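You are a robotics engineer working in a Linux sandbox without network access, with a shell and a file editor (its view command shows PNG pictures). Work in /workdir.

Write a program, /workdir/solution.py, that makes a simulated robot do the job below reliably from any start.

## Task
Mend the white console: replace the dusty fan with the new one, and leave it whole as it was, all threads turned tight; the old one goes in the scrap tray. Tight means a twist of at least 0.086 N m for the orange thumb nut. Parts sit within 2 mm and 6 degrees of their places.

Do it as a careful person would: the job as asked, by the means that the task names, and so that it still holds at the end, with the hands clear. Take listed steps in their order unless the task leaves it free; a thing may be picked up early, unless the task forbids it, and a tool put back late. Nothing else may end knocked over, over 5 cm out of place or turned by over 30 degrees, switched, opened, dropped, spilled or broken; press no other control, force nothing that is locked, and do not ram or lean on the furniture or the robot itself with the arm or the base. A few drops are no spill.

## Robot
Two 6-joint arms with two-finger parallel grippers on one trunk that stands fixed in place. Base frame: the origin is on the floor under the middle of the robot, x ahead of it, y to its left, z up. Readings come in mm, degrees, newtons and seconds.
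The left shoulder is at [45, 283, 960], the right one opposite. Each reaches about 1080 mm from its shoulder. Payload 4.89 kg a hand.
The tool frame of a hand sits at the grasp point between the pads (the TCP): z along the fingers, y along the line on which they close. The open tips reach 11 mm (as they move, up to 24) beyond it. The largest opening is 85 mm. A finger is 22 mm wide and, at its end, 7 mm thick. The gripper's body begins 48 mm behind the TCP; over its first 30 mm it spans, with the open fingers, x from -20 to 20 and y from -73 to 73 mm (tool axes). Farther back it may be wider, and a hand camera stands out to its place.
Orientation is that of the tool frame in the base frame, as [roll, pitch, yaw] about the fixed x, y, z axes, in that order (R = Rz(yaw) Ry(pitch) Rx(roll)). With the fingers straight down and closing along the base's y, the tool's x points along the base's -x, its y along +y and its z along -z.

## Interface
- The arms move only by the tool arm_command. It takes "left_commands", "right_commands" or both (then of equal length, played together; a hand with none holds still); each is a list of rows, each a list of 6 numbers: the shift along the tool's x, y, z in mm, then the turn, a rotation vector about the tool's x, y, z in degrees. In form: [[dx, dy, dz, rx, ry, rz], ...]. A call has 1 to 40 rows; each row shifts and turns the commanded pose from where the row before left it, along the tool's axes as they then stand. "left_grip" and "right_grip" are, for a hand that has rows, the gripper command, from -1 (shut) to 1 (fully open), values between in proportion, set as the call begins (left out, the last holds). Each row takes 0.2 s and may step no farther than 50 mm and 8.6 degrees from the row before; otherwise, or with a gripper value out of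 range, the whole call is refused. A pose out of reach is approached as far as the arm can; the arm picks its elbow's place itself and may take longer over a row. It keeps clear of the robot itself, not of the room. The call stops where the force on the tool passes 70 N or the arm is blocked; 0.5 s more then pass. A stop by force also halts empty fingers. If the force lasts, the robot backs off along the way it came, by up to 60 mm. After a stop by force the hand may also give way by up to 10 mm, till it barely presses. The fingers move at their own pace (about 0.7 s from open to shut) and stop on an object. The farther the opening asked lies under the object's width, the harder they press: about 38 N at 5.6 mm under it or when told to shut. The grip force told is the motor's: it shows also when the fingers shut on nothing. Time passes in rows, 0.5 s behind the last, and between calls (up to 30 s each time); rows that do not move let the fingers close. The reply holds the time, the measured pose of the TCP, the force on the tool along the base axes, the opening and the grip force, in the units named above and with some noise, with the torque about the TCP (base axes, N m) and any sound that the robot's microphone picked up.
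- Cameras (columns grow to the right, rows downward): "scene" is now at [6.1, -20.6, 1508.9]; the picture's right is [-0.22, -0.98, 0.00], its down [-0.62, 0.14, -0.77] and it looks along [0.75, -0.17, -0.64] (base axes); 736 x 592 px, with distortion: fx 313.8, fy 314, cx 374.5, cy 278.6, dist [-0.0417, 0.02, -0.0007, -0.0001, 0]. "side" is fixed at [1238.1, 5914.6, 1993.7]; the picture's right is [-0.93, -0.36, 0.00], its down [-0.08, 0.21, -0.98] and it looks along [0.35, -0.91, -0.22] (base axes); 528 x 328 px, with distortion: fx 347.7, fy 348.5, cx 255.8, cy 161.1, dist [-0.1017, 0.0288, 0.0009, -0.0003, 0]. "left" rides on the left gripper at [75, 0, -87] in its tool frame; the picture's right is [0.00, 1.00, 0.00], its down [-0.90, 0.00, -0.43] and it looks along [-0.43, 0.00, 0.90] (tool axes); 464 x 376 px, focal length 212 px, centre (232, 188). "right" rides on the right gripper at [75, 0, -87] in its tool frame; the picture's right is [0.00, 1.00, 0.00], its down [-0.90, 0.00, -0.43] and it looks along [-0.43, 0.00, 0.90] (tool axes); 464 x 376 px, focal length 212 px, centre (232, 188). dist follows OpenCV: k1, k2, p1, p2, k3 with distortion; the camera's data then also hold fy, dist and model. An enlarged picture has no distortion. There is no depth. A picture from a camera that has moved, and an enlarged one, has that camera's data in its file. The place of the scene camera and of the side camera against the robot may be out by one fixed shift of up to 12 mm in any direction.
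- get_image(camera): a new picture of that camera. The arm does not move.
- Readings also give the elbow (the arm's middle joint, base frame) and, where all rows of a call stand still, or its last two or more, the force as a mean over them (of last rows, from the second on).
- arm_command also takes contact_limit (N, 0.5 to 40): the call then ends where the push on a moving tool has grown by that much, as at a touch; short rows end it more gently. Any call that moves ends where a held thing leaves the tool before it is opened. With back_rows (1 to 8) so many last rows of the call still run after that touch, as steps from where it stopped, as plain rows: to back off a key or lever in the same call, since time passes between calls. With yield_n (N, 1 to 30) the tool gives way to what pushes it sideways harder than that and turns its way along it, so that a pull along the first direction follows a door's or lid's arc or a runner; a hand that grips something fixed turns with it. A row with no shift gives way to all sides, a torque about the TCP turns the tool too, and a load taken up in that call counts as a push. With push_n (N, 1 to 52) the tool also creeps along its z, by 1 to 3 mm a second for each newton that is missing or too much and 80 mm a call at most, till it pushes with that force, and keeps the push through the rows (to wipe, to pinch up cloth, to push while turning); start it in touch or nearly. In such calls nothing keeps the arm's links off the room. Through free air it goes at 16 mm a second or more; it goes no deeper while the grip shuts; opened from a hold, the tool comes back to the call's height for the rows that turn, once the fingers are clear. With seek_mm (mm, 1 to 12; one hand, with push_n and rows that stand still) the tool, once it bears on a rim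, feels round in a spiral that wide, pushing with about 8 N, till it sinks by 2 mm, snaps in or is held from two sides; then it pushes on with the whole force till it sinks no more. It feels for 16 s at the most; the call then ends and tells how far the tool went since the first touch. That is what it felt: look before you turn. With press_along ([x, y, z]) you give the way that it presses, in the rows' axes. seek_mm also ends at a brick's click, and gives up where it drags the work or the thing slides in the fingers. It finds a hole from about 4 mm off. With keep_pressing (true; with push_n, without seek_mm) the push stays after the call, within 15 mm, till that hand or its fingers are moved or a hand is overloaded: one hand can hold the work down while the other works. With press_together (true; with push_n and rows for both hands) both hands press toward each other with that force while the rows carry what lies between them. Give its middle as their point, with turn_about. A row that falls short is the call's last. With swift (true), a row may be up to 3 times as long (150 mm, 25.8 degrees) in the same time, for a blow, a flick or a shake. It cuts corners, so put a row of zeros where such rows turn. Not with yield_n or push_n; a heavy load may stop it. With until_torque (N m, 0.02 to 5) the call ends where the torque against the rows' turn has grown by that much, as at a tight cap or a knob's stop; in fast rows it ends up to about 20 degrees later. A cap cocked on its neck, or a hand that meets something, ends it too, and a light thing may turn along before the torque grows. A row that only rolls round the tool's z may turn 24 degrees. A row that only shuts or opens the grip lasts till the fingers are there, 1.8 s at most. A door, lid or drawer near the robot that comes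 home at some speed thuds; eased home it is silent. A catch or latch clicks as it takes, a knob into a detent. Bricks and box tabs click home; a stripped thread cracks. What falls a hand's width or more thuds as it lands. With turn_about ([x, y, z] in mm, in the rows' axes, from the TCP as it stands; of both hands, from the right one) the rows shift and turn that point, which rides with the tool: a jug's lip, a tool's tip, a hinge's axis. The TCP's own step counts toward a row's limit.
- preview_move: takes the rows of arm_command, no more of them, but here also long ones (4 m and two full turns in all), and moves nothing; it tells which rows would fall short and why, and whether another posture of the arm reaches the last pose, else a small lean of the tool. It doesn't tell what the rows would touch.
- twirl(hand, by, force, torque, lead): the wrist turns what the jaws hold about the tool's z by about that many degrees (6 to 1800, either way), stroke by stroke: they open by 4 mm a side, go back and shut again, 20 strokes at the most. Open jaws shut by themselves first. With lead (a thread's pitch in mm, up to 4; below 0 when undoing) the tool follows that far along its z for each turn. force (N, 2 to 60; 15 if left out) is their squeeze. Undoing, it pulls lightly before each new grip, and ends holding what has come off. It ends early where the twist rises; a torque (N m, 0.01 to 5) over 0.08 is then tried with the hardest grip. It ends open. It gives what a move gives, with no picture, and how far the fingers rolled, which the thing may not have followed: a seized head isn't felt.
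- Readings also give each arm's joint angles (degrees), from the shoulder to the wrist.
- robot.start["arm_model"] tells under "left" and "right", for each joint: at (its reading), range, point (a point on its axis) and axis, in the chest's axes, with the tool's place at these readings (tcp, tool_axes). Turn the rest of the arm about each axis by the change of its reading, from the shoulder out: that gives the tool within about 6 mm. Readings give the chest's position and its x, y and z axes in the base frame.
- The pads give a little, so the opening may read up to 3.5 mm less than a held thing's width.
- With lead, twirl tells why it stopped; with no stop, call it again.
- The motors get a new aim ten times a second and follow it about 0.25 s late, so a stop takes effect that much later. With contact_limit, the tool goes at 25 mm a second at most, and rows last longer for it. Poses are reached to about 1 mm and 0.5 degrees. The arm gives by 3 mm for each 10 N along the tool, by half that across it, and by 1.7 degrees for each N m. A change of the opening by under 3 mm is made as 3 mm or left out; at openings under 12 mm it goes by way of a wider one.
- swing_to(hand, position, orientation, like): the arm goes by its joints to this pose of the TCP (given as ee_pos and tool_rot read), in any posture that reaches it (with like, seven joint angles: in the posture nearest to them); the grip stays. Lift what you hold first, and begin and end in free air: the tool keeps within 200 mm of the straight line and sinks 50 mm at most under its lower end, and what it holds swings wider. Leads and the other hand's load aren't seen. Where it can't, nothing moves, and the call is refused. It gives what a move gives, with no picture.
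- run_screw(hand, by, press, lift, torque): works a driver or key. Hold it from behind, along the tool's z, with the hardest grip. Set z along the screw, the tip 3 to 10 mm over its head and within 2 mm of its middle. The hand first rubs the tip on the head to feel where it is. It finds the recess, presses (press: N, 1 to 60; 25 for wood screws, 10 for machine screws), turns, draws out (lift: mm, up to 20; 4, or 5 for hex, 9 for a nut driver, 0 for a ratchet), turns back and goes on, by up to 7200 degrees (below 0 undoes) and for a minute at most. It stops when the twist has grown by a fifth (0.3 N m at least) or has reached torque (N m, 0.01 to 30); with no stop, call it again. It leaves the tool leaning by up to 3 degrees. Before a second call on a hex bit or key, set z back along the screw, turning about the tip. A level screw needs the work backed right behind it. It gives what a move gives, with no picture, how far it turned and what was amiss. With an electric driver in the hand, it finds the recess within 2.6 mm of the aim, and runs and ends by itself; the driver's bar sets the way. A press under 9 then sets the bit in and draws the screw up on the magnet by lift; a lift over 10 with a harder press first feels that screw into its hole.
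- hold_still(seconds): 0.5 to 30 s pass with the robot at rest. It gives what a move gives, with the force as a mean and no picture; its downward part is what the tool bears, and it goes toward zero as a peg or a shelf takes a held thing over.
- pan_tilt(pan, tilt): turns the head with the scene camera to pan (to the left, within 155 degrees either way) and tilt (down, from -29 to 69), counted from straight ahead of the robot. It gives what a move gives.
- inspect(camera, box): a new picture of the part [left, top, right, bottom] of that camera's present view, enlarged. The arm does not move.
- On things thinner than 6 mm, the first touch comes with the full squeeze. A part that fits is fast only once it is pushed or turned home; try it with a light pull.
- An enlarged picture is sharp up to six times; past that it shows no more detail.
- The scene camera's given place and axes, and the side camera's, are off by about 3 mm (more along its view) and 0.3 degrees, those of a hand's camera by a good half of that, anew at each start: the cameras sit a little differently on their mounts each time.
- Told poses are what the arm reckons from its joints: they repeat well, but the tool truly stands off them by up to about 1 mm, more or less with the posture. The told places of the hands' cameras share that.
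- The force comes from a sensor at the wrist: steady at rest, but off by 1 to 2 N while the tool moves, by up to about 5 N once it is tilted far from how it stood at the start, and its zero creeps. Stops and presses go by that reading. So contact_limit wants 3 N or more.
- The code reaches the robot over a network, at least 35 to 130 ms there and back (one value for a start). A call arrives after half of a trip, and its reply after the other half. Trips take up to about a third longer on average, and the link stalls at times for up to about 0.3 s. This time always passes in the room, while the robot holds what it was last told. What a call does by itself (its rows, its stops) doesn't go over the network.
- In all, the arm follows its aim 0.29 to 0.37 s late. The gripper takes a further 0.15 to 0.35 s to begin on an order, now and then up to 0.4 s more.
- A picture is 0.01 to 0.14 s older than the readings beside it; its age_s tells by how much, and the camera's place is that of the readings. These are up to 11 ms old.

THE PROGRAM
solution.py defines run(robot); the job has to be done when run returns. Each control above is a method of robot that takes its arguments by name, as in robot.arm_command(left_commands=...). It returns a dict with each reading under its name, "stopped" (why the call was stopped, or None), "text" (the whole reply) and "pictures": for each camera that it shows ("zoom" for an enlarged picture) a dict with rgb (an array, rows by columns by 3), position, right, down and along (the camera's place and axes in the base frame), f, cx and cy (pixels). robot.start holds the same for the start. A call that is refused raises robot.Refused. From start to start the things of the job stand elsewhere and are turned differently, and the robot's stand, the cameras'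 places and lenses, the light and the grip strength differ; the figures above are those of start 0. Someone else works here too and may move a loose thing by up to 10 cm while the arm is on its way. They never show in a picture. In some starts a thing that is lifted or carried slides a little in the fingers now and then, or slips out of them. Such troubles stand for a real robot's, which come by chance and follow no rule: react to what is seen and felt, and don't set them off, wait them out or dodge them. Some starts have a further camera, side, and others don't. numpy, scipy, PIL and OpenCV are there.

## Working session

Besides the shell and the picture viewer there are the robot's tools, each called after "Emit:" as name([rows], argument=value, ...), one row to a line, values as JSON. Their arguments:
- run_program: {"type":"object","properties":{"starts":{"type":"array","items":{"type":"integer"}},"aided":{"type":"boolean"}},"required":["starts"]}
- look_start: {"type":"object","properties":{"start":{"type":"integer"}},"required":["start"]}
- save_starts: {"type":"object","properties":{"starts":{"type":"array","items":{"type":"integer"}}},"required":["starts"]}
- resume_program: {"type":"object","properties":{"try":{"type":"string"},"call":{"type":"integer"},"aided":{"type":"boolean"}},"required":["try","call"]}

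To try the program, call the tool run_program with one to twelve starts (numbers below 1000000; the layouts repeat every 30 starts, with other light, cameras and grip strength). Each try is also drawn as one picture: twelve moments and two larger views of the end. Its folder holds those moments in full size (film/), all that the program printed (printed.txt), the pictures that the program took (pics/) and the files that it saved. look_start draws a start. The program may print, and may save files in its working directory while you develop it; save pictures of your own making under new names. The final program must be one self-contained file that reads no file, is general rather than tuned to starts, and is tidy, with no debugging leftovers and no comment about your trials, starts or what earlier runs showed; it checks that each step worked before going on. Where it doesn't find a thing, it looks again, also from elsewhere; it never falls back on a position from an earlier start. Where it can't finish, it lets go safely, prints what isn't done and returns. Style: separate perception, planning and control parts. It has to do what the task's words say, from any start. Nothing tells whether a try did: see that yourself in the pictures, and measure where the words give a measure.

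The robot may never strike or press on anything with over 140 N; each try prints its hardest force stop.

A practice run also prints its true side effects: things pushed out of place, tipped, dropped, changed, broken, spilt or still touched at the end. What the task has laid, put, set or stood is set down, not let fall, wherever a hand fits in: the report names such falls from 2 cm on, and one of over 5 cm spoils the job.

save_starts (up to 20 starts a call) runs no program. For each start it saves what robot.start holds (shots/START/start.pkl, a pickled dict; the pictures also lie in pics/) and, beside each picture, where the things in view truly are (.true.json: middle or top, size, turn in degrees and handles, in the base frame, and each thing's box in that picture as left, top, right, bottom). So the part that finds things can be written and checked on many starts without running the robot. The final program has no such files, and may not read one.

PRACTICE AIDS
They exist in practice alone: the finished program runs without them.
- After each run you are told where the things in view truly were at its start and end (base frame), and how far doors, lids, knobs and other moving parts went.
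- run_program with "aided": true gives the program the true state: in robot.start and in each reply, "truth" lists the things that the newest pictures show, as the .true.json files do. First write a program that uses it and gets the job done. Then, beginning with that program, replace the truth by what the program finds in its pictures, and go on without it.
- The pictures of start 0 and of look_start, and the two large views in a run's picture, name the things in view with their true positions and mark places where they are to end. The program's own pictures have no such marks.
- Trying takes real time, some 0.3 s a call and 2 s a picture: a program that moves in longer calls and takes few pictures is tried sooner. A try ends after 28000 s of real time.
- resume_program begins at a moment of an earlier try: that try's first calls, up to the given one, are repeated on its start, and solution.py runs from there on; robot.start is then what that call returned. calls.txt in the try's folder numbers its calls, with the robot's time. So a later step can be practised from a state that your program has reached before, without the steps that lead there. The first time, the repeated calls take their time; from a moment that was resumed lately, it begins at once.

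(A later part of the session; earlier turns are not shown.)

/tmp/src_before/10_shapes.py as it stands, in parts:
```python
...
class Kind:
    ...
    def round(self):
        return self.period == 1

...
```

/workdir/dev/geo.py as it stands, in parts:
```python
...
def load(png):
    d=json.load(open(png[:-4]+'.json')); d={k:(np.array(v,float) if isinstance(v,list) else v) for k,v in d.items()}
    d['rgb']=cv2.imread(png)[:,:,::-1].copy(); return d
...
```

```bash
cd /workdir && cat src/60_job.py | sed -n 330,630p
```

```text
        if not touched or self.arm.tool[2, 3] > tool[2, 3] + 8:
            return False
        self.arm.release(6 if part is self.old_fan else 11)
        part.place = levelled(part.place)
        self.arm.move(self.arm.reach.drawn_in(raised(self.arm.tool, 30), 2))
        return True

    def lay_aside(self):
        """Lays the held part on its spot."""
        part = self.arm.load
        if part not in self.spots or part.kind in RIGHTED:
            self.survey()
        spot = max((self.spots[part] @ pose(yaw=turn) for turn in (0, 180)),
                   key=lambda place: min(self.arm.reach.spare(place @ inverse(self.arm.held)), 15))
        self.carry_over(spot)
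        if not part.kind.is_nut:
            self.measure_held()
        if not self.set_down(spot @ inverse(self.arm.held)):
            del self.spots[part]
            raise Mishap(f"the spot for the {part.name} is not free")

    def take_out(self, part):
        self.take(part)
        self.lay_aside()

    def scrap(self):
        self.take(self.old_fan)
        self.find(self.tray)
        self.measure_held()
        tool = pose_in_tray(levelled(self.tray.place), self.arm.held, self.arm.reach, yaw_of(self.console),
                            self.obstacles())
        if tool is None:
            raise Unfinished("the scrap tray is out of reach")
        if not (self.set_down(tool) and self.fan_is_in_tray()):
            raise Mishap("the dusty fan did not come to lie on the tray's floor")

    def fan_is_in_tray(self):
        self.find(self.tray)
        self.find(self.old_fan)
        corners = carry(inverse(self.tray.place) @ self.old_fan.place, FAN.corners)
        return (np.abs(corners) < (*TRAY.half, TRAY.height)).all()

    # ---- Turning over a part that has landed upside down

    def turn_over(self, part):
        """The left hand pinches the held part by its rim, rolls by half a turn, and hands it back."""
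        self.present(part)
        try:
            self.helper.pinch(self.arm.tool @ self.arm.held @ pinch_of(part.kind), part.kind.thickness, REST[2])
            self.arm.release()
            part.kind, part.dropped = RIGHTED[part.kind], True
            self.arm.move(self.arm.tool @ pose((0, 0, -70)))
            self.helper.roll_to(self.helper.wrist - np.copysign(180, self.helper.wrist))
            part.place = self.helper.tool @ pose(yaw=180) @ inverse(pinch_of(part.kind))
            self.attempt(self.take_back, part)
        finally:
            self.attempt(self.helper.withdraw, pose(REST) @ DOWN)
        if part.dropped:
            raise Mishap(f"the {part.name} slipped out of the left hand")
        self.carry_over(levelled(part.place))
        if part.kind in RIGHTED:
            raise Mishap(f"the {part.name} is not right side up yet")

    def present(self, part):
        """Holds the part out toward the left arm, with the camera on the far side."""
        if self.arm.held[0, 0] > 0:
            self.arm.held = self.arm.held @ pose(yaw=180)
        station = self.console @ pose(HANDOVER)
        station = pose(station[:3, 3], heading(-self.helper.reach.outward(station)))
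        self.travel(station @ twist(np.r_[0, 0, 0, 0, -HANDOVER_TILT, 0]) @ inverse(self.arm.held))
        self.measure_held()

    def take_back(self, part):
        """Takes the part from the left hand, if that still has it."""
        if not self.helper.pinches(part.kind.thickness):
            return
        self.arm.move(part.place @ grasp_of(part.kind) @ pose((0, 0, -70)), opening=WIDE_OPEN)
        view = self.arm.look(part.kind.surround(part.place, 12))
        view = view.behind((self.helper.tool, gripper_boxes(self.helper.width)))
        fits = [found for side, place in sides_of(part.kind, part.place)
                for found in locate(view, side, [place], 10, 12, FREE)]
        found = part.best_of(view, sorted(fits, key=lambda f: 0.03 * (f.kind is not part.kind) - f.merit))
        if found is not None:
            part.kind, part.place = found.kind, found.place
        self.reach_round(part, part.place @ grasp_of(part.kind))
        self.arm.grip(part)
        part.dropped = False

    # ---- Recovering a nut that has fallen

    def lies_deep(self, nut):
        """Tells whether the nut lies on the console's floor."""
        x, y, z = (inverse(self.console) @ nut.place @ NUT_MIDDLE)[:3, 3]
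        return max(abs(x), abs(y)) < WELL_HALF and z < GUARD_SEAT - 2

    def is_hemmed_in(self, nut):
        """Tells whether a nut that is off its stud stands too near something for the usual hold."""
        tool = self.best_grasp(nut, nut.place) @ grasp_of(NUT)
        return not self.is_at_seat(nut) and clearance(tool, opening_for(NUT), self.obstacles(nut)) < 1

    def recover(self, nut):
        """Sees to it that a loose nut stands upright where the fingers can take it."""
        for _ in range(ATTEMPTS):
            if self.lies_deep(nut) and (self.old_fan.seated or self.new_fan.seated):
                self.dig_out(nut)
            elif self.lies_deep(nut) or fall_of(nut.place) > STEEP or self.is_hemmed_in(nut):
                self.stand_up(nut)
            else:
                return
            self.find(nut)
        raise Mishap(f"the {nut.name} does not stand upright")

    def dig_out(self, nut):
        """Beside the fan the fingers have no room: takes out all, then the nut, and puts back what is to stay."""
        inside = [part for part in (*self.nuts, self.guard, self.old_fan, self.new_fan) if part.seated]
        for part in (*inside, nut):
            self.attempt(self.take_out, part)
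        if self.new_fan in inside:
            for part in inside[::-1]:
                self.attempt(self.put_in, part)

    def stand_up(self, nut):
        """Lays the nut on the console's top, or, if it lies there already, tips it by a quarter turn at most."""
        stand = self.console @ pose(NUT_STAND, 180)
        foot = foot_of(nut.place, yaw_of(stand))
        if apart(foot, stand) < 20 and abs(wrap(yaw_of(foot) - yaw_of(stand))) < 25:
            pitch = min(fall_of(nut.place), 80) - 20
            self.take_fallen(nut, foot, pitched_grasp(foot, -20))
            target = pitched_grasp(stand, pitch)
        else:
            if self.lies_deep(nut):
                foot = at_height(foot, self.top + FAN_SEAT - 2.5)   # keeps the finger tips over the heat sink
            on_its_side = tilt_of(nut.place) > 45
            quarter, grasp = grasp_of_fallen(foot, 20 if on_its_side else 45, self.arm.reach, self.obstacles(nut))
            if quarter % 180 and on_its_side:
                nut.kind = NUT_BY_ENDS
            self.take_fallen(nut, foot @ pose(yaw=quarter), grasp)
            target = stand @ pose(yaw=quarter) @ inverse(self.arm.held)
        if not self.set_down(target):
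            self.lay_aside()

    def take_fallen(self, nut, place, grasp):
        nut.place = place
        self.reach_round(nut, grasp)
        self.arm.grip(nut)
        self.lift()

    # ---- Fitting

    def lower_over_seat(self, part):
        """Lowers the held part over its seat until it bears, and gives the tool's height for it to be home."""
        self.carry_over(self.console @ part.seat)
        view = self.arm.look()
        if not part.kind.is_nut and not self.measure_held(view):
            raise Mishap(f"the {part.name} is not to be made out in the fingers")
        self.sight_console(view)
        tool = self.console @ part.seat @ inverse(self.arm.held)
        self.arm.move(raised(tool, part.rim + 8))
        self.arm.settle(raised(tool, part.rim + 8), 0.4)
        self.arm.feel_down_to(tool[2, 3] - 6)
        return tool[2, 3]

    def push_in(self, part, home):
        """Gets the part that bears on its seat home, or a nut onto its stud, and tells whether it did."""
        if part.kind.is_nut:
            return self.arm.seek(part.push) or self.arm.tool[2, 3] < home + THREAD_LENGTH + 1.5
        if self.arm.tool[2, 3] > home + 2:
            self.arm.seek(part.push)
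        self.arm.feel_down_to(home - 3 - 0.4 * part.push, part.push)
        return self.arm.tool[2, 3] < home + 2

    def put_in(self, part):
        if self.arm.load or part.seated and part.kind.is_nut:
            self.take_out(self.arm.load or part)    # after a setback, begin with a fresh look and a fresh hold
        self.take(part)
        if tilt_of(self.arm.held) > 8:
            raise Mishap(f"the {part.name} is held askew")
        if not self.push_in(part, self.lower_over_seat(part)):
            self.lift()
            raise Mishap(f"the {part.name} does not go into its place")
        if part.kind.is_nut:
            self.screw_on(part)
        else:
            self.arm.release()
            part.seated = True
        if not self.sits_right(part):
            raise Mishap(f"the {part.name} does not sit right")

    def sits_right(self, part):
        if not self.sight_in_console(part):
            return False
        seat = turned_near(self.console @ part.seat, yaw_of(part.place), part.kind.period)
        return np.abs(carry(part.place, part.kind.corners) - carry(seat, part.kind.corners)).max() < 2

    # ---- The thumb nuts

    def comes_along(self):
        """Tries the nut in the fingers with a light pull."""
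        before = self.arm.tool[2, 3]
        self.arm.play([[0, 0, -2.5, 0, 0, 0], STILL])
        return self.arm.tool[2, 3] > before + 1.2

    def wind_up(self, nut, wrist):
        """Rolls the hand to an angle of its wrist, and gives the grasp at that angle for the nut in its seat."""
        self.arm.roll_to(wrist)
        return pose((self.console @ nut.seat)[:3, 3], yaw_of(self.arm.tool @ DOWN)) @ grasp_of(NUT)

    def unscrew(self, nut):
        """Ends with the nut off its thread and in the fingers."""
        self.hover(self.console @ nut.seat)
        grasp = self.wind_up(nut, WRIST_STOP)
        self.reach_round(nut, grasp)
        rise = travel_in(STROKE)
        for stroke in range(1, 15):
            self.arm.play([STILL, *roll_rows(-STROKE, -rise)], opening=0)
            if self.arm.width < NUT.grip_width - 3.5:
                raise Mishap(f"the fingers did not get hold of the {nut.name}")
            pulled = stroke * rise > THREAD_LENGTH - 1
            if pulled and self.comes_along():
                self.arm.load, self.arm.held = nut, inverse(grasp_of(NUT))
                return
            too_high = self.arm.tool[2, 3] + 2.5 * pulled - (grasp[2, 3] + min(stroke * rise, THREAD_LENGTH))
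            self.arm.play([STILL, *roll_rows(STROKE, too_high)], opening=NUT.grip_width + 8)
        raise Unfinished(f"the {nut.name} does not come off")

    def screw_on(self, nut):
        """Takes a new hold of the nut that rests on its stud, turns it down until it is tight, and lets go of it."""
        self.arm.release()
        grasp = self.wind_up(nut, -WRIST_STOP)
        nut.seated, nut.place = True, grasp @ inverse(grasp_of(NUT))
        self.arm.move(raised(grasp, THREAD_LENGTH))
        self.arm.settle(raised(grasp, THREAD_LENGTH), 0.45)
        self.arm.grip(nut)
        self.arm.feel(6)
        self.arm.play([[0, 0, 1, 0, 0, 0]])
        self.arm.load = None
        to_go = THREAD_LENGTH
        for _ in range(12):
            start = self.arm.wrist
            ran_free = self.arm.play([STILL, *roll_rows(WRIST_STOP - start, travel_in(STROKE))], opening=0,
                                     until_torque=TIGHT)
            to_go = max(to_go - travel_in(self.arm.wrist - start), 0)
            too_high = self.arm.tool[2, 3] - grasp[2, 3] - to_go
            self.arm.play([STILL, *roll_rows(-WRIST_STOP - self.arm.wrist, too_high)], opening=NUT.grip_width + 8)
            torque = 0.0 if ran_free else self.tighten()
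            if torque >= TIGHT and to_go > 2:
                raise Mishap(f"the {nut.name} binds on its thread")
            if torque >= TIGHT:
                print(f"The {nut.name} is tight: it holds a twist of {torque:.2f} N m.")
                return
        raise Mishap(f"the {nut.name} does not get tight")

    def tighten(self):
        """Turns the nut in small steps until it is tight, as far as one stroke goes, and gives the twist it holds.

        The twist is read with the hand at rest, when it is no more than what the thread holds.
        """
        self.arm.play([STILL] * 4)
        zero, twists = self.arm.torque, [0.0, 0.0]
        self.arm.play([STILL], opening=0)
        while min(twists[-2:]) < TIGHT and len(twists) < 16:
            self.arm.play([*roll_rows(3 if twists[-1] > 0.8 * TIGHT else 6), STILL, STILL])
            twists.append(self.arm.torque - zero)
        self.arm.play([STILL], opening=NUT.grip_width + 8)
        return min(twists[-2:])

    # ---- The end

    def check(self):
        if self.arm.load is self.old_fan or not self.fan_is_in_tray():
            self.scrap()
        if self.arm.load or not self.sits_right(self.hatch):
            self.put_in(self.hatch)

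    def let_go(self):
        """Lays down what the hand may hold, and lifts the hand clear."""
        if self.arm.load:
            self.lay_aside()
        self.arm.play([STILL], opening=self.arm.width + 8)
        self.arm.move(self.arm.reach.drawn_in(at_height(self.arm.tool, USUAL_TOP + OVERVIEW + 40)))


def run(robot):
    job = Job(robot)
    steps = job.steps()
    try:
        while steps:
            job.attempt(*steps[0][1:])
            del steps[0]
        print("The new fan is in, the console is closed, and the dusty fan lies in the scrap tray.")
    except (Unfinished, robot.Refused) as trouble:
        print(f"Stopped: {trouble}. Not done: {'; '.join(name for name, *_ in steps)}.")
    try:
        job.attempt(job.let_go)
    except (Unfinished, robot.Refused) as trouble:
        print(f"The hand is not clear: {trouble}.")
```

```bash
cd /workdir && ls runs/069_start115 runs/069_start115/pics | head -30; ls runs/069_start115/pics | tail -70 | tr '\n' ' '; echo; awk '$2>800 && $2<900' runs/069_start115/calls.txt; cat dev/debug.py; cat dev/resume.py; cat dev/build.sh
```

```text
runs/069_start115:
calls.txt
film
film.png
pics
printed.txt
solution.py

runs/069_start115/pics:
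000_left.json
000_left.png
000_right.json
000_right.png
000_scene.json
000_scene.png
000_side.json
000_side.png
005_right.json
005_right.png
014_right.json
014_right.png
018_right.json
018_right.png
020_right.json
020_right.png
023_right.json
023_right.png
025_right.json
025_right.png
028_right.json
447_right.json 447_right.png 449_zoom.json 449_zoom.png 458_zoom.json 458_zoom.png 468_right.json 468_right.png 470_zoom.json 470_zoom.png 479_zoom.json 479_zoom.png 481_zoom.json 481_zoom.png 486_zoom.json 486_zoom.png 495_right.json 495_right.png 498_zoom.json 498_zoom.png 507_right.json 507_right.png 509_zoom.json 509_zoom.png 518_zoom.json 518_zoom.png 530_zoom.json 530_zoom.png 540_right.json 540_right.png 542_zoom.json 542_zoom.png 551_right.json 551_right.png 553_zoom.json 553_zoom.png 562_zoom.json 562_zoom.png 577_zoom.json 577_zoom.png 586_right.json 586_right.png 588_zoom.json 588_zoom.png 597_right.json 597_right.png 599_zoom.json 599_zoom.png 619_zoom.json 619_zoom.png 628_right.json 628_right.png 630_zoom.json 630_zoom.png 639_right.json 639_right.png 641_zoom.json 641_zoom.png 661_zoom.json 661_zoom.png 670_right.json 670_right.png 672_zoom.json 672_zoom.png 688_right.json 688_right.png 690_zoom.json 690_zoom.png 700_zoom.json 700_zoom.png 
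415 800.3 s arm_command
416 802.2 s arm_command
417 802.2 s get_image
418 809.8 s arm_command
419 809.9 s inspect
420 810.9 s arm_command
421 811.8 s arm_command
422 813.0 s arm_command
423 813.9 s arm_command
424 814.8 s arm_command
425 815.7 s arm_command
426 816.9 s arm_command
427 818.4 s arm_command
428 818.5 s inspect
429 819.9 s arm_command
430 820.0 s inspect
431 824.1 s arm_command
432 825.0 s arm_command
433 826.3 s arm_command
434 828.3 s arm_command
435 828.4 s inspect
436 829.5 s arm_command
437 830.3 s arm_command
438 831.6 s arm_command
439 832.5 s arm_command
440 833.3 s arm_command
441 834.2 s arm_command
442 835.5 s arm_command
443 837.1 s arm_command
444 837.2 s get_image
445 844.7 s arm_command
446 844.8 s inspect
447 845.9 s arm_command
448 846.8 s arm_command
449 848.0 s arm_command
450 848.9 s arm_command
451 849.8 s arm_command
452 850.6 s arm_command
453 851.9 s arm_command
454 853.5 s arm_command
455 853.6 s get_image
456 860.8 s arm_command
457 860.9 s inspect
458 862.0 s arm_command
459 862.9 s arm_command
460 864.1 s arm_command
461 865.0 s arm_command
462 865.8 s arm_command
463 866.7 s arm_command
464 868.0 s arm_command
465 869.2 s arm_command
466 869.3 s inspect
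467 870.4 s arm_command
468 871.2 s arm_command
469 872.5 s arm_command
470 873.4 s arm_command
471 874.2 s arm_command
472 875.1 s arm_command
473 876.4 s arm_command
474 877.2 s arm_command
475 878.1 s arm_command
476 879.4 s arm_command
477 880.8 s arm_command
478 880.9 s inspect
479 882.0 s arm_command
480 882.8 s arm_command
481 884.1 s arm_command
482 885.0 s arm_command
483 886.8 s arm_command
484 887.7 s arm_command
485 889.0 s arm_command
486 891.2 s arm_command
487 891.3 s get_image
488 899.0 s arm_command
489 899.1 s inspect


# ---- development only
import pickle as _pk, os as _os, traceback as _tb, time as _time
_log = open("log.txt", "w", buffering=1); _n = [0]; _t = [0]; _calls = [0]
np.set_printoptions(precision=2, suppress=True, linewidth=200)
def _S(T): return '%s y%.2f t%.2f' % (T[:3, 3], yaw_of(T), tilt_of(T))
_J = [None]; _seen = set(); _T = [None]
def _C(T):
    j = _J[0]
    return _S(T if j is None or j.console is None else inverse(j.console) @ T)
def L(*a): print(*a, file=_log)
class _Robot:
    def __init__(s, r): s.r = r; s.start = r.start; s.Refused = r.Refused
    def __getattr__(s, n):
        f = getattr(s.r, n)
        def call(**k):
            rep = f(**k); _calls[0] += 1
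            if 't' in rep: _t[0] = rep['t']
            if 'left_commands' in k and 'left_ee_pos' in rep:
                T = pose(rep['left_ee_pos'], axes=Rotation.from_euler('xyz', rep['left_tool_rot'], degrees=True).as_matrix())
                extra = [l for l in rep['text'].split('\n') if not l.startswith(('t:', 'left_', 'right_', 'chest', 'head pan', 'stopped in row', 'left joints', 'right joints'))]
                L('  #%d t%.0f LEFT n%d %s' % (_calls[0], rep['t'], len(k['left_commands']), {a[-6:]: round(b, 2) for a, b in k.items() if not isinstance(b, (list, str))}),
                  _C(T), np.round(rep['left_joint angles']), 'F', rep['left_contact_force'], 'FR', rep['right_contact_force'], 'w', rep['left_width'], rep['left_finger_force'], (rep['stopped'] or '')[:200], *extra)
            elif 'right_ee_pos' in rep:
                rows = k.get('right_commands', [])
                T = pose(rep['right_ee_pos'], axes=Rotation.from_euler('xyz', rep['right_tool_rot'], degrees=True).as_matrix())
                extra = [l for l in rep['text'].split('\n') if not l.startswith(('t:', 'left_', 'right_', 'chest', 'head pan', 'stopped in row', 'left joints', 'right joints'))]
                L('  #%d t%.0f %s n%d %s' % (_calls[0], rep['t'], '' if n == 'arm_command' else n, len(rows), {a[-6:]: round(b, 2) for a, b in k.items() if not isinstance(b, (list, str))}),
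                  _C(T @ DOWN), 'j%.0f' % rep['right_joint angles'][-1], 'F', rep['right_contact_force'], 'Tz', rep['right_ft_torque'][2], 'w', rep['right_width'], rep['right_finger_force'], (rep['stopped'] or '').replace('(right hand): ','').replace('the force on the tool changed by as much as was asked','touch').split('; the commanded')[0][:150], *extra)
            if rep.get('truth'): _T[0] = rep['truth']
            for x in rep.get('truth') or []:
                if 'centre' in x and any(w in x['name'] for w in ('fan', 'nut', 'guard', 'filter', 'tray', 'white')):
                    key = (x['name'], tuple(x['centre']), x.get('yaw'), x.get('tilt'))
                    if key not in _seen:
                        _seen.add(key); j = _J[0]
                        T = pose((*x['centre'][:2], x['foot_top_z'][0]), x.get('yaw') or 0)
                        L('      TRUE', x['name'], _C(T), 'tilt', x.get('tilt'), {a: b for a, b in x.items() if a not in ('name', 'centre', 'yaw', 'tilt', 'foot_top_z', 'size', 'box')})
            return rep
        return call
_look = Arm.look
def look(self, points=None):
    v = _look(self, points); _n[0] += 1; v.n = _n[0]
    j = _J[0]
    _pk.dump(dict(v.__dict__, rgb=np.clip(v.rgb, 0, 255).astype(np.uint8), console=j.console, truth=_T[0], held=self.held, load=self.load and self.load.name), open('v%03d.pkl' % v.n, 'wb'))
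    L('  #%d view %d%s' % (_calls[0], v.n, '' if points is None else ' zoom'))
    return v
Arm.look = look
_locate = locate
_names = {id(globals()[n]): n for n in 'HATCH FILTER GUARD FAN NUT TRAY CONSOLE CLOSED_CONSOLE UPTURNED_GUARD UPTURNED_FAN NUT_BY_ENDS'.split()}
def locate(view, kind, guesses, *a, **k):
    t = _time.process_time(); fs = _locate(view, kind, guesses, *a, **k)
    if not fs: L('    fit none'); return fs
    _pk.dump((getattr(view, 'n', 0), _names[id(kind)], guesses, a, k, [(f.place, f.quality, f.seen) for f in fs], view.screens), open('fits.pkl', 'ab'))
    L('    fit v%d %s' % (getattr(view, 'n', 0), _names[id(kind)]), _C(fs[0].place), 'vs guess', untwist(inverse(guesses[0]) @ fs[0].place), 'q', [round(f.merit, 2) for f in fs[:4]], 'seen %.2f' % fs[0].seen, '%.1fs' % (_time.process_time() - t))
    return fs
_lfn = locate_nut
def locate_nut(views, guess, levels):
    fs = _lfn(views, guess, levels)
    for tag, g in (('upright', [f for f in fs if fall_of(f.place) < 5]), ('upturned', [f for f in fs if fall_of(f.place) > 175]), ('toppled', [f for f in fs if tilt_of(f.place) > 5])):
        g = sorted(g, key=lambda f: -f.merit)
        if g:
            m = inverse(_J[0].console) @ g[0].place @ NUT_MIDDLE
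            other = [f.merit for f in g if f.place[:3, 2] @ g[0].place[:3, 2] < 0.5]
            L('    NUT', tag, '%.2f' % g[0].merit, m[:3, 3], 'axis', m[:3, 2], 'other %.2f' % max(other, default=0))
    return fs
def _trace(name):
    f = getattr(Job, name)
    def g(self, *a, **k):
        L('%s %s t%.0f #%d' % (name, ' '.join(x.name for x in a if isinstance(x, Part)), _t[0], _calls[0]))
        try: r = f(self, *a, **k)
        except (Mishap, Unfinished) as e:
            L('!!', name, type(e).__name__, e); raise
        if name == 'measure_console': L('   console', _S(self.console), 'cam', untwist(self.arm.camera_error), 'bal', self.arm.balance)
        if name == 'survey': L('   ', [(p.name, _C(s)) for p, s in self.spots.items()], _C(self.tray.place), _C(self.new_fan.place))
        if name in ('measure_held', 'close_on'): L('    held', untwist(grasp_of(self.arm.load.kind) @ self.arm.held))
        return r
    setattr(Job, name, g)
for _name in 'find_console measure_console survey find take close_on measure_held set_down take_out lay_aside scrap lower_over_seat examine put_in unscrew screw_on tighten check let_go turn_over present take_back recover dig_out stand_up'.split():
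    if hasattr(Job, _name): _trace(_name)
_init = Job.__init__
def _i(self, robot): _J[0] = self; _init(self, robot)
Job.__init__ = _i
_steps = Job.steps
_RESUME = None; _EXPERIMENT = None
_PF = ('seat', 'place', 'seated', 'dropped')
def _state(j):
    a = j.arm; ix = lambda p: None if p is None else j.parts.index(p)
    st = j.robot.start
    start = {k: v for k, v in st.items() if k not in ('pictures', 'truth')}
    start['pictures'] = {n: dict(st['pictures'][n], rgb=np.zeros(np.shape(st['pictures'][n]['rgb']), np.uint8)) for n in ('left', 'right')}
    return dict(call=_calls[0], start=start, console=j.console, spots={ix(p): s for p, s in j.spots.items()}, parts=[{k: getattr(p, k) for k in _PF} for p in j.parts], kinds=[_names[id(p.kind)] for p in j.parts],
                arm=dict(camera_error=a.camera_error, balance=a.balance, held=a.held), load=ix(a.load))
def _restore(j, s):
    j.console = s['console']; j.spots = {j.parts[i]: v for i, v in s['spots'].items()}
    for p, d in zip(j.parts, s['parts']): p.__dict__.update(d)
    for p, n in zip(j.parts, s.get('kinds', [])): p.kind = globals()[n]
    j.arm.__dict__.update(s['arm']); j.arm.load = None if s['load'] is None else j.parts[s['load']]
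def steps(self):
    out = []
    def wrapped(i, f):
        def g(*a):
            if not _os.path.exists('state%02d.pkl' % i):
                _pk.dump(dict(_state(self), step=i), open('state%02d.pkl' % i, 'wb')); L('STEP %d call %d' % (i, _calls[0]))
            return f(*a)
        return g
    out = [(s[0], wrapped(i, s[1]), *s[2:]) for i, s in enumerate(_steps(self))]
    if _RESUME:
        _restore(self, _RESUME); self.arm.note(self.robot.r.start); self.helper.note(self.robot.r.start); out = out[_RESUME['step']:_RESUME.get('end')]
    if _EXPERIMENT: return [('experiment', _EXPERIMENT, self)]
    return out
Job.steps = steps
_run = run
def run(robot):
    r = _Robot(robot)
    if _RESUME: _RESUME['start']['pictures'].setdefault('left', _RESUME['start']['pictures']['right']); r.start = _RESUME['start']; _calls[0] = _RESUME['call']
    try: _run(r)
    except Exception: _tb.print_exc(); _tb.print_exc(file=_log)
    print('time', _t[0], 'calls', _calls[0], 'views', _n[0])
def _true(name, near=None):
    c = [x for x in _T[0] if name in x['name'] and 'centre' in x]
    if not c: return 'unseen'
    near = _J[0].arm.tool if near is None else near
    x = min(c, key=lambda x: np.hypot(*(np.array(x['centre'][:2]) - near[:2, 3])))
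    return '%s tilt %s' % (_C(pose((*x['centre'][:2], x['foot_top_z'][0]), x.get('yaw') or 0)), x.get('tilt'))
_TN = {'hatch': 'fan hatch', 'dust filter': 'dust filter', 'guard': 'fan guard', 'new fan': 'new fan', 'dusty fan': 'dusty fan', 'first nut': 'thumb nut', 'second nut': 'thumb nut', 'scrap tray': 'scrap tray'}
"""resume.py RUN STEP [END] [experiment file]: builds solution.py to go on from that step"""
import numpy as np, sys,glob,pickle,zlib,base64,subprocess,os
os.chdir('/workdir'); subprocess.run(['dev/build.sh'])
d=glob.glob(f'runs/{sys.argv[1]}*')[0]
s=pickle.load(open(f'{d}/state{int(sys.argv[2]):02d}.pkl','rb'))
rest=sys.argv[3:]
if rest and rest[0].isdigit(): s['end']=int(rest.pop(0))
if os.environ.get('CALL'): s['call']=int(os.environ['CALL'])
if os.environ.get('PATCH'): exec(os.environ['PATCH'])
with open('solution.py','a') as f:
    f.write('\nimport zlib as _z, base64 as _b\n_RESUME = _pk.loads(_z.decompress(_b.b64decode(%r)))\n'%base64.b64encode(zlib.compress(pickle.dumps(s))))
    if rest: f.write(open(rest[0]).read())
print('try',os.path.basename(d),'call',s['call'])
#!/bin/sh
cd /workdir
python3 - <<'PY'
import glob
open('solution.py','w').write('\n\n\n'.join(open(f).read().strip('\n') for f in sorted(glob.glob('src/[0-9]*.py')))+'\n')
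PY
[ "$1" = clean ] || cat dev/debug.py >> solution.py
python3 -m py_compile solution.py && python3 -m pyflakes solution.py 2>/dev/null | head -20
awk 'length>120 && !/^# ----/ {print FILENAME": "FNR" too long"}' src/*.py
wc -l solution.py
```

```bash
cd /workdir && cat dev/t15.py; python3 - <<'E'
import json,glob,numpy as np
np.set_printoptions(precision=1,suppress=True,linewidth=200)
for f in sorted(glob.glob('runs/069_start115/pics/*.json')):
    n=int(f.split('/')[-1][:3])
    if n<385 or n>480: continue
    d=json.load(open(f))
    print(f.split('/')[-1], np.array(d['position']), np.round(d['along'],2).tolist(), np.round(d['right'],2).tolist())
E
awk '$2>700 && $2<803' runs/069_start115/calls.txt; cat runs/069_start115/pics/447_right.json
```

```text
exec(open('dev/tv.py').read())
import json
_st,_=start_views(0)
MOUNT=inverse(pose(_st['right_ee_pos'],axes=Rotation.from_euler('xyz',_st['right_tool_rot'],degrees=True).as_matrix()))@camera_pose(_st['pictures']['right'])
def PV(run,tag,w=85,err=np.eye(4)):
    d=RD(run)+'/pics/'+tag; p=json.load(open(d+'.json')); p['rgb']=cv2.imread(d+'.png')[:,:,::-1]
    c=camera_pose(p); return View(p,c@err,c@inverse(MOUNT),w)
if __name__=='__main__':
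    run='058_start94'; err=twist(np.r_[0,0,2,0,0,0])
    vs=[PV(run,t,85,err) for t in ('294_zoom','296_zoom')]
    # guess from the tool
    ims=[];L=[]
    pl=at_height(levelled(vs[1].tool@DOWN),788); print(S(pl))
    v=PV(run,'291_right',85,err)
    fs=sorted(locate_tilted(v,GUARD,at_height(levelled(v.tool),788),120,lambda p:(740,758)),key=lambda f:-f.merit)
    for f in fs[:3]: print('coarse',S(f.place),f.merit)
    g=fs[0].place
    for k in (GUARD,UPTURNED_GUARD):
        fs=sorted(locate_in_both(vs,k,raised(g,GUARD.face-k.face),818+np.array([-78,-68,-64,-27,-17,0.])),key=lambda f:-f.merit)
        for f in fs[:2]: print(k.face,S(f.place),f.merit, carry(f.place,k.corners)[:,2].min())
        for v in vs:
            ims.append(overlay(v,k,fs[0].place)); L.append('%d %.2f'%(k.face,fit([v],k,fs[0].place,TILTED).merit))
    mont(ims,2,700,'dev/t.png',L)
386_zoom.json [ 872.3 -176.   955.5] [0.3, -0.31, -0.9] [0.71, 0.71, -0.0]
388_zoom.json [ 819.  -121.5  955.5] [0.31, -0.3, -0.9] [0.71, 0.71, 0.0]
397_right.json [658.6  85.  957. ] [0.3, -0.31, -0.9] [0.71, 0.7, 0.0]
404_right.json [658.   84.9 955.4] [0.31, -0.3, -0.9] [0.71, 0.71, 0.0]
407_zoom.json [384.9 322.  956.8] [0.31, -0.3, -0.9] [0.71, 0.71, 0.0]
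409_zoom.json [330.6 373.5 956.1] [0.31, -0.3, -0.9] [0.71, 0.71, 0.0]
418_zoom.json [384.4 321.8 955.5] [0.31, -0.3, -0.9] [0.7, 0.71, 0.0]
420_zoom.json [330.8 373.5 955.5] [0.31, -0.3, -0.9] [0.7, 0.71, 0.0]
423_zoom.json [384.2 321.4 956.2] [-0.3, 0.3, -0.9] [-0.7, -0.71, -0.0]
425_zoom.json [438.1 267.9 954.4] [-0.31, 0.31, -0.9] [-0.7, -0.71, 0.0]
428_right.json [ 331.9  374.2 1066.2] [0.3, -0.3, -0.9] [0.71, 0.7, -0.0]
431_zoom.json [312.  290.9 955.6] [0.31, -0.3, -0.9] [0.7, 0.71, 0.01]
447_right.json [ 395.4  309.6 1065.7] [0.3, -0.3, -0.9] [0.71, 0.7, 0.0]
449_zoom.json [312.  290.4 956.3] [0.31, -0.3, -0.9] [0.7, 0.71, 0.0]
458_zoom.json [318.9 284.2 955.5] [0.31, -0.3, -0.9] [0.7, 0.71, -0.0]
468_right.json [ 268.   438.  1065.8] [0.3, -0.3, -0.9] [0.71, 0.7, 0.0]
470_zoom.json [311.5 291.1 955.5] [0.31, -0.31, -0.9] [0.7, 0.71, -0.0]
479_zoom.json [328.5 273.7 956. ] [0.31, -0.3, -0.9] [0.7, 0.71, -0.0]
346 701.6 s arm_command
347 702.8 s arm_command
348 705.1 s arm_command
349 705.1 s get_image
350 707.0 s arm_command
351 709.8 s arm_command
352 711.2 s arm_command
353 712.5 s arm_command
354 713.5 s arm_command
355 714.8 s arm_command
356 714.9 s get_image
357 717.8 s arm_command
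358 717.8 s inspect
359 719.3 s arm_command
360 719.4 s inspect
361 723.6 s arm_command
362 728.3 s arm_command
363 730.4 s arm_command
364 731.6 s arm_command
365 732.9 s arm_command
366 734.5 s arm_command
367 736.0 s arm_command
368 738.1 s arm_command
369 738.1 s inspect
370 739.6 s arm_command
371 739.7 s inspect
372 744.5 s arm_command
373 746.0 s arm_command
374 746.0 s inspect
375 747.5 s arm_command
376 747.6 s inspect
377 752.4 s arm_command
378 754.1 s arm_command
379 754.2 s get_image
380 761.4 s arm_command
381 761.4 s inspect
382 762.5 s arm_command
383 763.4 s arm_command
384 764.6 s arm_command
385 765.5 s arm_command
386 766.4 s arm_command
387 767.2 s arm_command
388 768.5 s arm_command
389 769.4 s arm_command
390 770.2 s arm_command
391 771.1 s arm_command
392 772.4 s arm_command
393 773.2 s arm_command
394 774.1 s arm_command
395 775.4 s arm_command
396 777.2 s arm_command
397 777.3 s get_image
398 784.6 s arm_command
399 784.6 s inspect
400 785.7 s arm_command
401 786.6 s arm_command
402 787.8 s arm_command
403 788.7 s arm_command
404 789.6 s arm_command
405 790.4 s arm_command
406 791.7 s arm_command
407 793.1 s arm_command
408 793.2 s inspect
409 794.3 s arm_command
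410 795.2 s arm_command
411 796.4 s arm_command
412 797.3 s arm_command
413 798.2 s arm_command
414 799.0 s arm_command
415 800.3 s arm_command
416 802.2 s arm_command
417 802.2 s get_image
{"position": [395.4, 309.6, 1065.7], "right": [0.7131, 0.7011, 0.002], "down": [0.6327, -0.6447, 0.4291], "along": [0.3022, -0.3048, -0.9032], "f": 211.8, "cx": 232.0, "cy": 188.0, "age_s": 0.091}
```

```bash
cd /workdir && cat runs/069_start119/printed.txt; ls runs/069_start119/pics | grep png | tail -60 | tr '\n' ' '; cat dev/mont.py | head -30; cat dev/tv.py | head -60; ls dev/ex
```

```text
Setback: the guard slipped out of the fingers.
Setback: the guard slipped out of the fingers.
Setback: something is in the way of the fingers at the guard.
Setback: something is in the way of the fingers at the guard.
Setback: something is in the way of the fingers at the guard.
Setback: something is in the way of the fingers at the guard.
Setback: something is in the way of the fingers at the guard.
Stopped: something is in the way of the fingers at the guard. Not done: fit the guard; fit the second nut; fit the first nut; fit the dust filter; fit the hatch; check the work.
200_zoom.png 202_zoom.png 205_zoom.png 207_zoom.png 217_right.png 218_zoom.png 226_right.png 227_zoom.png 229_zoom.png 232_zoom.png 244_right.png 246_zoom.png 248_zoom.png 259_right.png 261_zoom.png 263_zoom.png 267_zoom.png 269_zoom.png 271_zoom.png 273_zoom.png 276_zoom.png 278_zoom.png 281_right.png 283_zoom.png 285_zoom.png 288_zoom.png 290_zoom.png 294_zoom.png 296_zoom.png 299_zoom.png 301_zoom.png 304_right.png 307_zoom.png 309_zoom.png 312_zoom.png 314_zoom.png 316_zoom.png 318_zoom.png 321_zoom.png 324_zoom.png 326_right.png 328_zoom.png 330_zoom.png 333_zoom.png 335_zoom.png 339_zoom.png 341_zoom.png 344_zoom.png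 346_zoom.png 349_right.png 351_zoom.png 353_zoom.png 359_zoom.png 361_zoom.png 366_zoom.png 368_zoom.png 374_zoom.png 376_zoom.png 381_zoom.png 383_zoom.png import sys,cv2,numpy as np
def mont(ims,cols,w,out,labels=None):
    res=[]
    h=None
    for i,im in enumerate(ims):
        if isinstance(im,str): im=cv2.imread(im)
        if h is None: h=int(im.shape[0]*w/im.shape[1])
        s=min(w/im.shape[1],h/im.shape[0])
        r=cv2.resize(im,None,fx=s,fy=s,interpolation=cv2.INTER_AREA if s<1 else cv2.INTER_CUBIC)
        c=np.zeros((h,w,3),np.uint8); c[:min(h,r.shape[0]),:min(w,r.shape[1])]=r[:h,:w]
        if labels: cv2.putText(c,str(labels[i]),(4,18),0,0.55,(0,255,255),2)
        res.append(c)
    while len(res)%cols: res.append(np.zeros((h,w,3),np.uint8))
    cv2.imwrite(out,np.vstack([np.hstack(res[i:i+cols]) for i in range(0,len(res),cols)]))
if __name__=='__main__':
    out,cols,w=sys.argv[1],int(sys.argv[2]),int(sys.argv[3])
    mont(sys.argv[4:],cols,w,out,[p.split('/')[-1][:-4] for p in sys.argv[4:]])
import os,sys,time,glob,pickle; sys.path.insert(0,'dev')
exec(''.join(open(f).read() for f in sorted(glob.glob('src/[0-9]*.py'))))
from geo import pk,truth; from mont import mont
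np.set_printoptions(precision=2,suppress=True,linewidth=170)
def V(tag,d='g18',corr=np.eye(4)):
    p=pk(tag,d); return View(p,camera_pose(p)@corr,pose(p['tcp'],axes=p['R']),p['w'])
def overlay(v,kind,place,k=2):
    im=cv2.resize(np.clip(255*(v.rgb[:,:,::-1]/255)**.8,0,255).astype(np.uint8),None,fx=k,fy=k,interpolation=cv2.INTER_CUBIC)
    pts,px,ac,w=match_edges(v,kind,place,0.5); pr=v.project(carry(place,pts))
    for a,b,n,ww in zip(pr,px,ac,w):
        good=ww>0 and abs((a-b)@n)<max(.7,.25*v.pixels_per_mm(place[:3,3]))
        cv2.circle(im,tuple(((a+.5)*k*16-8).astype(int)),20,(0,255,0) if good else (0,0,255),-1,cv2.LINE_AA,4)
    return im
def S(T): return '%s yaw %.2f tilt %.2f'%(T[:3,3],yaw_of(T),tilt_of(T))
def start_views(s):
    st=pickle.load(open(f'shots/{s}/start.pkl','rb')); out={}
    for n,p in st['pictures'].items():
        tool=None
        if n in('left','right'): tool=pose(st[n+'_ee_pos'],axes=Rotation.from_euler('xyz',st[n+'_tool_rot'],degrees=True).as_matrix())
        out[n]=View(p,None,tool,85)
    return st,out
def RD(run): return f'runs/{run}' if os.path.isdir(f'runs/{run}') else sorted(glob.glob(f'runs/{run}*'))[0]
def RV(run,n):
    d=pickle.load(open(f'{RD(run)}/v{n:03d}.pkl','rb')); v=View.__new__(View); v.__dict__.update(d); v.rgb=d['rgb'].astype(np.float32); return v
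def FITS(run):
    f=open(f'{RD(run)}/fits.pkl','rb'); out=[]
    while True:
        try: out.append(pickle.load(f))
        except EOFError: return out
def show(run,ns,cols=3,w=620,refit=False):
    F=FITS(run); ims=[];L=[]
    for n in ns:
        v=RV(run,n); fs=[f for f in F if f[0]==n]
        if not fs: ims.append(np.clip(255*(v.rgb[:,:,::-1]/255)**.8,0,255).astype(np.uint8)); L.append(str(n)); continue
        _,name,gs,a,k,res,scr=fs[-1]; kind=globals()[name]; v.screens=scr; place=res[0][0]; q=res[0][1]
        if refit: f=locate(v,kind,gs,*a,**k)[0]; place,q=f.place,f.quality
        ims.append(overlay(v,kind,place)); L.append('%d %s %.2f'%(n,name,q))
    mont(ims,cols,w,'dev/t.png',L)
drop.py
drop_base.py
flip.py
flip_base.py
hemmed.py
misread.py
nutdrop.py
nutflip.py
nutflip_base.py
nutgap.py
nutgrip.py
nutseek.py
nutside.py
ramp.py
reach.py
seekall.py
```

```bash
cd /workdir && cat src/00_head.py src/10_shapes.py
```

```text
"""Replace the dusty fan of the white console.

From the top down the console holds a hatch, a dust filter, two thumb nuts, a wire guard and the fan,
which sits on two studs. The right hand takes these out one by one, lays them on free spots, puts the
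old fan in the scrap tray, and builds the stack up again round the new fan. A part that has slipped or
been moved is looked for and taken anew. The left hand only helps to turn over one that lies upside down.

Lengths are in mm and angles in degrees. A pose is a 4 x 4 matrix in the base frame.
"""
from copy import copy
from dataclasses import dataclass, replace
from itertools import product

import cv2
import numpy as np
from scipy.spatial.transform import Rotation

UP = np.array([0.0, 0.0, 1.0])


# ======================================================================================================
# Poses
# ======================================================================================================

def pose(position=(0, 0, 0), yaw=0.0, axes=None):
    result = np.eye(4)
    result[:3, :3] = Rotation.from_euler("z", yaw, degrees=True).as_matrix() if axes is None else axes
    result[:3, 3] = position
    return result


def twist(step):
    """The pose of a shift and a rotation vector, six numbers in all."""
    return pose(step[:3], axes=Rotation.from_rotvec(step[3:], degrees=True).as_matrix())


def pitched(angle):
    return twist(np.r_[0, 0, 0, 0, angle, 0])


def untwist(frame):
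    return np.r_[frame[:3, 3], Rotation.from_matrix(frame[:3, :3]).as_rotvec(degrees=True)]


def inverse(frame):
    return pose(-frame[:3, :3].T @ frame[:3, 3], axes=frame[:3, :3].T)


def carry(frame, points):
    return np.asarray(points, float) @ frame[:3, :3].T + frame[:3, 3]


def raised(frame, height):
    return pose(frame[:3, 3] + height * UP, axes=frame[:3, :3])


def at_height(frame, z):
    return raised(frame, z - frame[2, 3])


def heading(way):
    return float(np.degrees(np.arctan2(way[1], way[0])))


def yaw_of(frame):
    return heading(frame[:3, 0])


def fall_of(frame):
    """How far the frame's z stands from pointing up."""
    return float(np.degrees(np.arccos(np.clip(frame[2, 2], -1, 1))))


def tilt_of(frame):
    """How far the frame's z stands from the vertical, up or down."""
    return 90 - abs(90 - fall_of(frame))


def levelled(frame):
    return pose(frame[:3, 3], yaw_of(frame))


def trued(frame, limit=2.0):
    """The pose, levelled if it is tilted by no more than a measurement may be out."""
    return levelled(frame) if fall_of(frame) < limit else frame


def eased(frame, limit):
    """The pose, tilted back toward the level as far as it is tilted beyond a limit."""
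    excess = max(tilt_of(frame) - limit, 0)
    axis = np.cross(frame[:3, 2], UP) / np.sin(np.radians(limit + excess))
    return pose(frame[:3, 3], axes=Rotation.from_rotvec(excess * axis, degrees=True).as_matrix() @ frame[:3, :3])


def apart(a, b):
    """The distance of two poses, seen from above."""
    return float(np.linalg.norm(a[:2, 3] - b[:2, 3]))


def wrap(angle, period=360.0):
    return (angle + period / 2) % period - period / 2


def turned_near(frame, yaw, period):
    """The pose, among those that look alike every period degrees, whose yaw is nearest to the given one."""
    return frame @ pose(yaw=period * round(wrap(yaw - yaw_of(frame)) / period))


# ======================================================================================================
# Perception: what the things look like
# ======================================================================================================
# A shape is a set of points on a thing's edges, one row each: position (3), the normal in the plane of
# the edge (3), a sign (1 if the normal points to the brighter side, -1 to the darker, 0 if unknown) and
# a side (1 if the edge shows only where its normal points toward the camera, -1 only away from it).

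def edge(start, end, z, sign=0, spacing=3.0):
    """A straight edge. Its normal points to the right of the way from start to end."""
    start, end = np.array(start, float), np.array(end, float)
    length = np.linalg.norm(end - start)
    count = max(1, round(length / spacing))
    way = (end - start) / length
    xy = start + np.outer((np.arange(count) + 0.5) / count * length, way)
    return np.c_[xy, np.tile([z, way[1], -way[0], 0.0, sign, 0], (count, 1))]


def box(centre, half, z, sign=0, spacing=3.0, corner=0.0):
    """The four sides of a rectangle, less its corners, with the normals outward."""
    (x, y), (a, b) = centre, half
    c, d = a - corner, b - corner
    return np.vstack([edge((x - c, y - b), (x + c, y - b), z, sign, spacing),
                      edge((x + a, y - d), (x + a, y + d), z, sign, spacing),
                      edge((x + c, y + b), (x - c, y + b), z, sign, spacing),
                      edge((x - a, y + d), (x - a, y - d), z, sign, spacing)])


def circle(centre, radius, z, sign=0, count=24):
    angle = (np.arange(count) + 0.5) * 2 * np.pi / count
    normal = np.c_[np.cos(angle), np.sin(angle)]
    return np.c_[centre + radius * normal, np.full(count, z), normal, np.tile([0, sign, 0], (count, 1))]


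def spun(shape, *angles):
    """Copies of a shape, turned about its z."""
    turns = [pose(yaw=angle) for angle in angles]
    return np.vstack([np.c_[carry(t, shape[:, :3]), carry(t, shape[:, 3:6]), shape[:, 6:]] for t in turns])


def spokes(inner, outer, half, z):
    """Both sides of four bars along the diagonals."""
    return spun(np.vstack([edge((inner, y), (outer, y), z, 0, 2) for y in (-half, half)]), 45, 135, 225, 315)


def lifted(shape, height):
    return shape + [0, 0, height, 0, 0, 0, 0, 0]


def near_side(shape):
    return shape + [0, 0, 0, 0, 0, 0, 0, 1]


def far_side(shape):
    return shape - [0, 0, 0, 0, 0, 0, 0, 1]


@dataclass(eq=False)
class Kind:
    """A sort of thing. Its frame sits in the middle of its underside."""
    shape: np.ndarray
    half: tuple             # half of its length and of its width
    face: float             # the height of the face that holds most of the shape
    height: float
    period: float           # it looks the same after a turn by this much
    grain: float = 1.0      # the size of a pixel in a search for it
    channel: tuple = (0.3, 0.5, 0.2)    # the mix of red, green and blue to which the signs apply
    grip_width: float = 0.0
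    grip_floor: float = 0.0             # the height down to which the finger tips may reach
    good: float = 0.7                   # the least quality of a true fit
    thickness: float = 0.0              # of its rim, which ends at the face

    @property
    def is_nut(self):
        return self.period == 1

    @property
    def radius(self):
        return float(np.hypot(*self.half))

    @property
    def body(self):
        """A box round the thing, with its low and its high corner."""
        return np.array([[(-self.half[0], -self.half[1], 0), (*self.half, self.face)]], float)

    @property
    def corners(self):
        return np.array(list(product(*zip(*self.body[0]))))

    def surround(self, place, margin):
        """The corners of a box that is a margin wider than the thing at this place."""
        return carry(place, self.corners + margin * np.sign(self.corners * [1, 1, 0]))


STUD_PITCH = 25.0           # the studs stand this far from the middle along both of the console's axes
STEEP = 15.0                # a nut that is tilted by more than this has fallen over
MESH_PITCH = 2.2            # of the dust filter's wires
QUARTERS = (0, 90, 180, 270)

CONSOLE_VENTS = spun(np.vstack([box((80 + 6 * i, 0), (1.0, 70), 0, 1, 10, 0.5) for i in range(6)]), 0, 180)
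HATCH_VENTS = spun(np.vstack([box((0, 18 + 6 * i), (52, 1.2), 6, 1, 8, 0.7) for i in range(7)]), 0, 180)
HATCH_SHAPE = np.vstack([HATCH_VENTS, far_side(box((0, 0), (29.6, 6.7), 17, 1, 3, 3)),
                         near_side(box((0, 0), (30, 7), 6.5, 1, 3, 3))])
FILTER_SHAPE = np.vstack([box((0, 0), (53.75, 53.75), 6, 1, 5, 2), box((0, 0), (22, 6), 14, -1, 2, 1),
                          far_side(box((0, 0), (59.7, 59.7), 6, 0, 8, 2)),
                          near_side(box((0, 0), (59.7, 59.7), 0, 0, 8, 2))])
FAN_FRAME = np.vstack([box((0, 0), (30, 30), 15, 0, 2.5, 5), circle((0, 0), 27.25, 15, 0, 48),
                       near_side(box((0, 0), (30, 30), 0, 0, 2.5, 5))])
FAN_SHAPE = np.vstack([FAN_FRAME, spun(circle((25, 25), 2.5, 15, 1, 10), *QUARTERS), circle((0, 0), 8.5, 14, 0, 24)])
UPTURNED_FAN_SHAPE = np.vstack([FAN_FRAME, spun(circle((25, 25), 3.45, 15, 0, 10), *QUARTERS),
                                circle((0, 0), 11, 15, 0, 24), spokes(13, 26, 1.15, 15)])
GUARD_WIRES = np.vstack([spun(box((25, 25), (6, 6), 2, 0, 1.5, 3), *QUARTERS), spokes(12, 27, 1.5, 2),
                         spun(circle((25, 25), 2.5, 2, 0, 10), *QUARTERS),
                         *[circle((0, 0), r + side, 1.85, 0, 20) for r in (15, 21, 27) for side in (-0.6, 0.4)]])
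GUARD_SHAPE = np.vstack([GUARD_WIRES, circle((0, 0), 9, 9.5, 0, 48)])
UPTURNED_GUARD_SHAPE = lifted(np.vstack([GUARD_WIRES, circle((0, 0), 9, 2, 0, 48)]), 8)
NUT_SHAPE = np.vstack([circle((0, 0), 8.0, 10, -1, 48), circle((0, 0), 2.2, 10, 1, 16),
                       near_side(circle((0, 0), 7.9, 1.8, -1, 48))])
NUT_HULL = np.vstack([circle((0, 0), radius, z)[:, :3] for radius, z in ((4.7, 0), (8.1, 2.2), (8.1, 10))])
NUT_MIDDLE = pose((0, 0, 6.0))      # of the knurled part, over the collar
TRAY_SHAPE = box((0, 0), (57.5, 52.5), 25, -1, 4, 10)

HATCH = Kind(HATCH_SHAPE, (65, 65), 6, 18, 180, grip_width=14, grip_floor=6)
FILTER = Kind(FILTER_SHAPE, (59.7, 59.7), 6, 14, 180, grip_width=12, grip_floor=6)
GUARD = Kind(GUARD_SHAPE, (31, 31), 2, 10, 90, grain=0.6, grip_width=18, grip_floor=2.5, good=0.55, thickness=2)
UPTURNED_GUARD = replace(GUARD, shape=UPTURNED_GUARD_SHAPE, face=10, grip_width=55)
FAN = Kind(FAN_SHAPE, (30, 30), 15, 15, 90, grain=0.8, grip_width=60, grip_floor=3, good=0.55, thickness=15)
UPTURNED_FAN = replace(FAN, shape=UPTURNED_FAN_SHAPE)
NUT = Kind(NUT_SHAPE, (8, 8), 10, 10, 1, grain=0.6, channel=(1.0, -0.4, -0.6), grip_width=16, grip_floor=0.3,
           good=0.55)
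NUT_BY_ENDS = replace(NUT, grip_width=10)
TRAY = Kind(TRAY_SHAPE, (57.5, 52.5), 25, 25, 180, grain=1.5)
RIGHTED = {UPTURNED_GUARD: GUARD, UPTURNED_FAN: FAN}

# The console's frame sits in the middle of its top, with x along its length. Heights count from there.
CONSOLE = Kind(np.vstack([CONSOLE_VENTS, box((0, 0), (65.5, 65.5), 0, 1, 5, 3)]), (125, 90), 0, 0, 180)
CLOSED_CONSOLE = Kind(np.vstack([CONSOLE_VENTS, lifted(HATCH_SHAPE, -6)]), (125, 90), 0, 12, 180)
HATCH_SEAT, FILTER_SEAT, NUT_SEAT, GUARD_SEAT, FAN_SEAT = -6.0, -18.0, -25.0, -27.0, -42.0
BOARD_TOP, BENCH_TOP = -68.0, -78.0
TRAY_FLOOR = 4.0
WELL_HALF = 52.0
WELL_EDGES = np.vstack([box((0, 0), (half, half), z)[:, :3] for half, z in ((65.5, 0), (60, -6), (WELL_HALF, -18))])
CONSOLE_BODY = np.array([[(-128, -93, -68), (128, 93, 1)]], float)


def sides_of(kind, place):
    """The kinds as which a thing may lie, with either side up, each with its pose for the face to stay in place."""
    sides = next((pair for pair in RIGHTED.items() if kind in pair), (kind,))
    return [(side, place @ pose((0, 0, kind.face - side.face))) for side in sides]


def tip_reach(opening):
    """How far the finger tips stand out beyond the TCP."""
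    return float(np.interp(opening, [0, 14, 26, 40, 60, 70, 85], [24.2, 24.4, 23.8, 22.2, 18.8, 16.1, 11.0]))


def gripper_boxes(opening):
    """The hand as boxes in the tool frame, each with its low and its high corner."""
    inner, tip = opening / 2, tip_reach(opening)
    finger = [[(-11.5, inner, tip - 39), (11.5, inner + 8, tip)],
              [(-8, inner + 6, tip - 50), (8, inner + 15, tip - 14)],
              [(-14, inner + 5, tip - 55), (14, inner + 26, tip - 31)],
              [(-20, min(inner + 2, 30), -75), (20, min(inner + 40, 73), tip - 42)]]
    other = [[(low[0], -high[1], low[2]), (high[0], -low[1], high[2])] for low, high in finger]
    return np.array(finger + other + [[(-30, -42, -150), (30, 42, -62)]], float)
```

```bash
cd /workdir && P=runs/069_start119/pics; python3 dev/mont.py dev/t.png 4 480 $P/244_right.png $P/246_zoom.png $P/248_zoom.png $P/259_right.png $P/261_zoom.png $P/263_zoom.png $P/281_right.png $P/304_right.png $P/326_right.png $P/349_right.png $P/351_zoom.png $P/353_zoom.png $P/359_zoom.png $P/361_zoom.png $P/381_zoom.png $P/383_zoom.png
```

```text
(no output)
```

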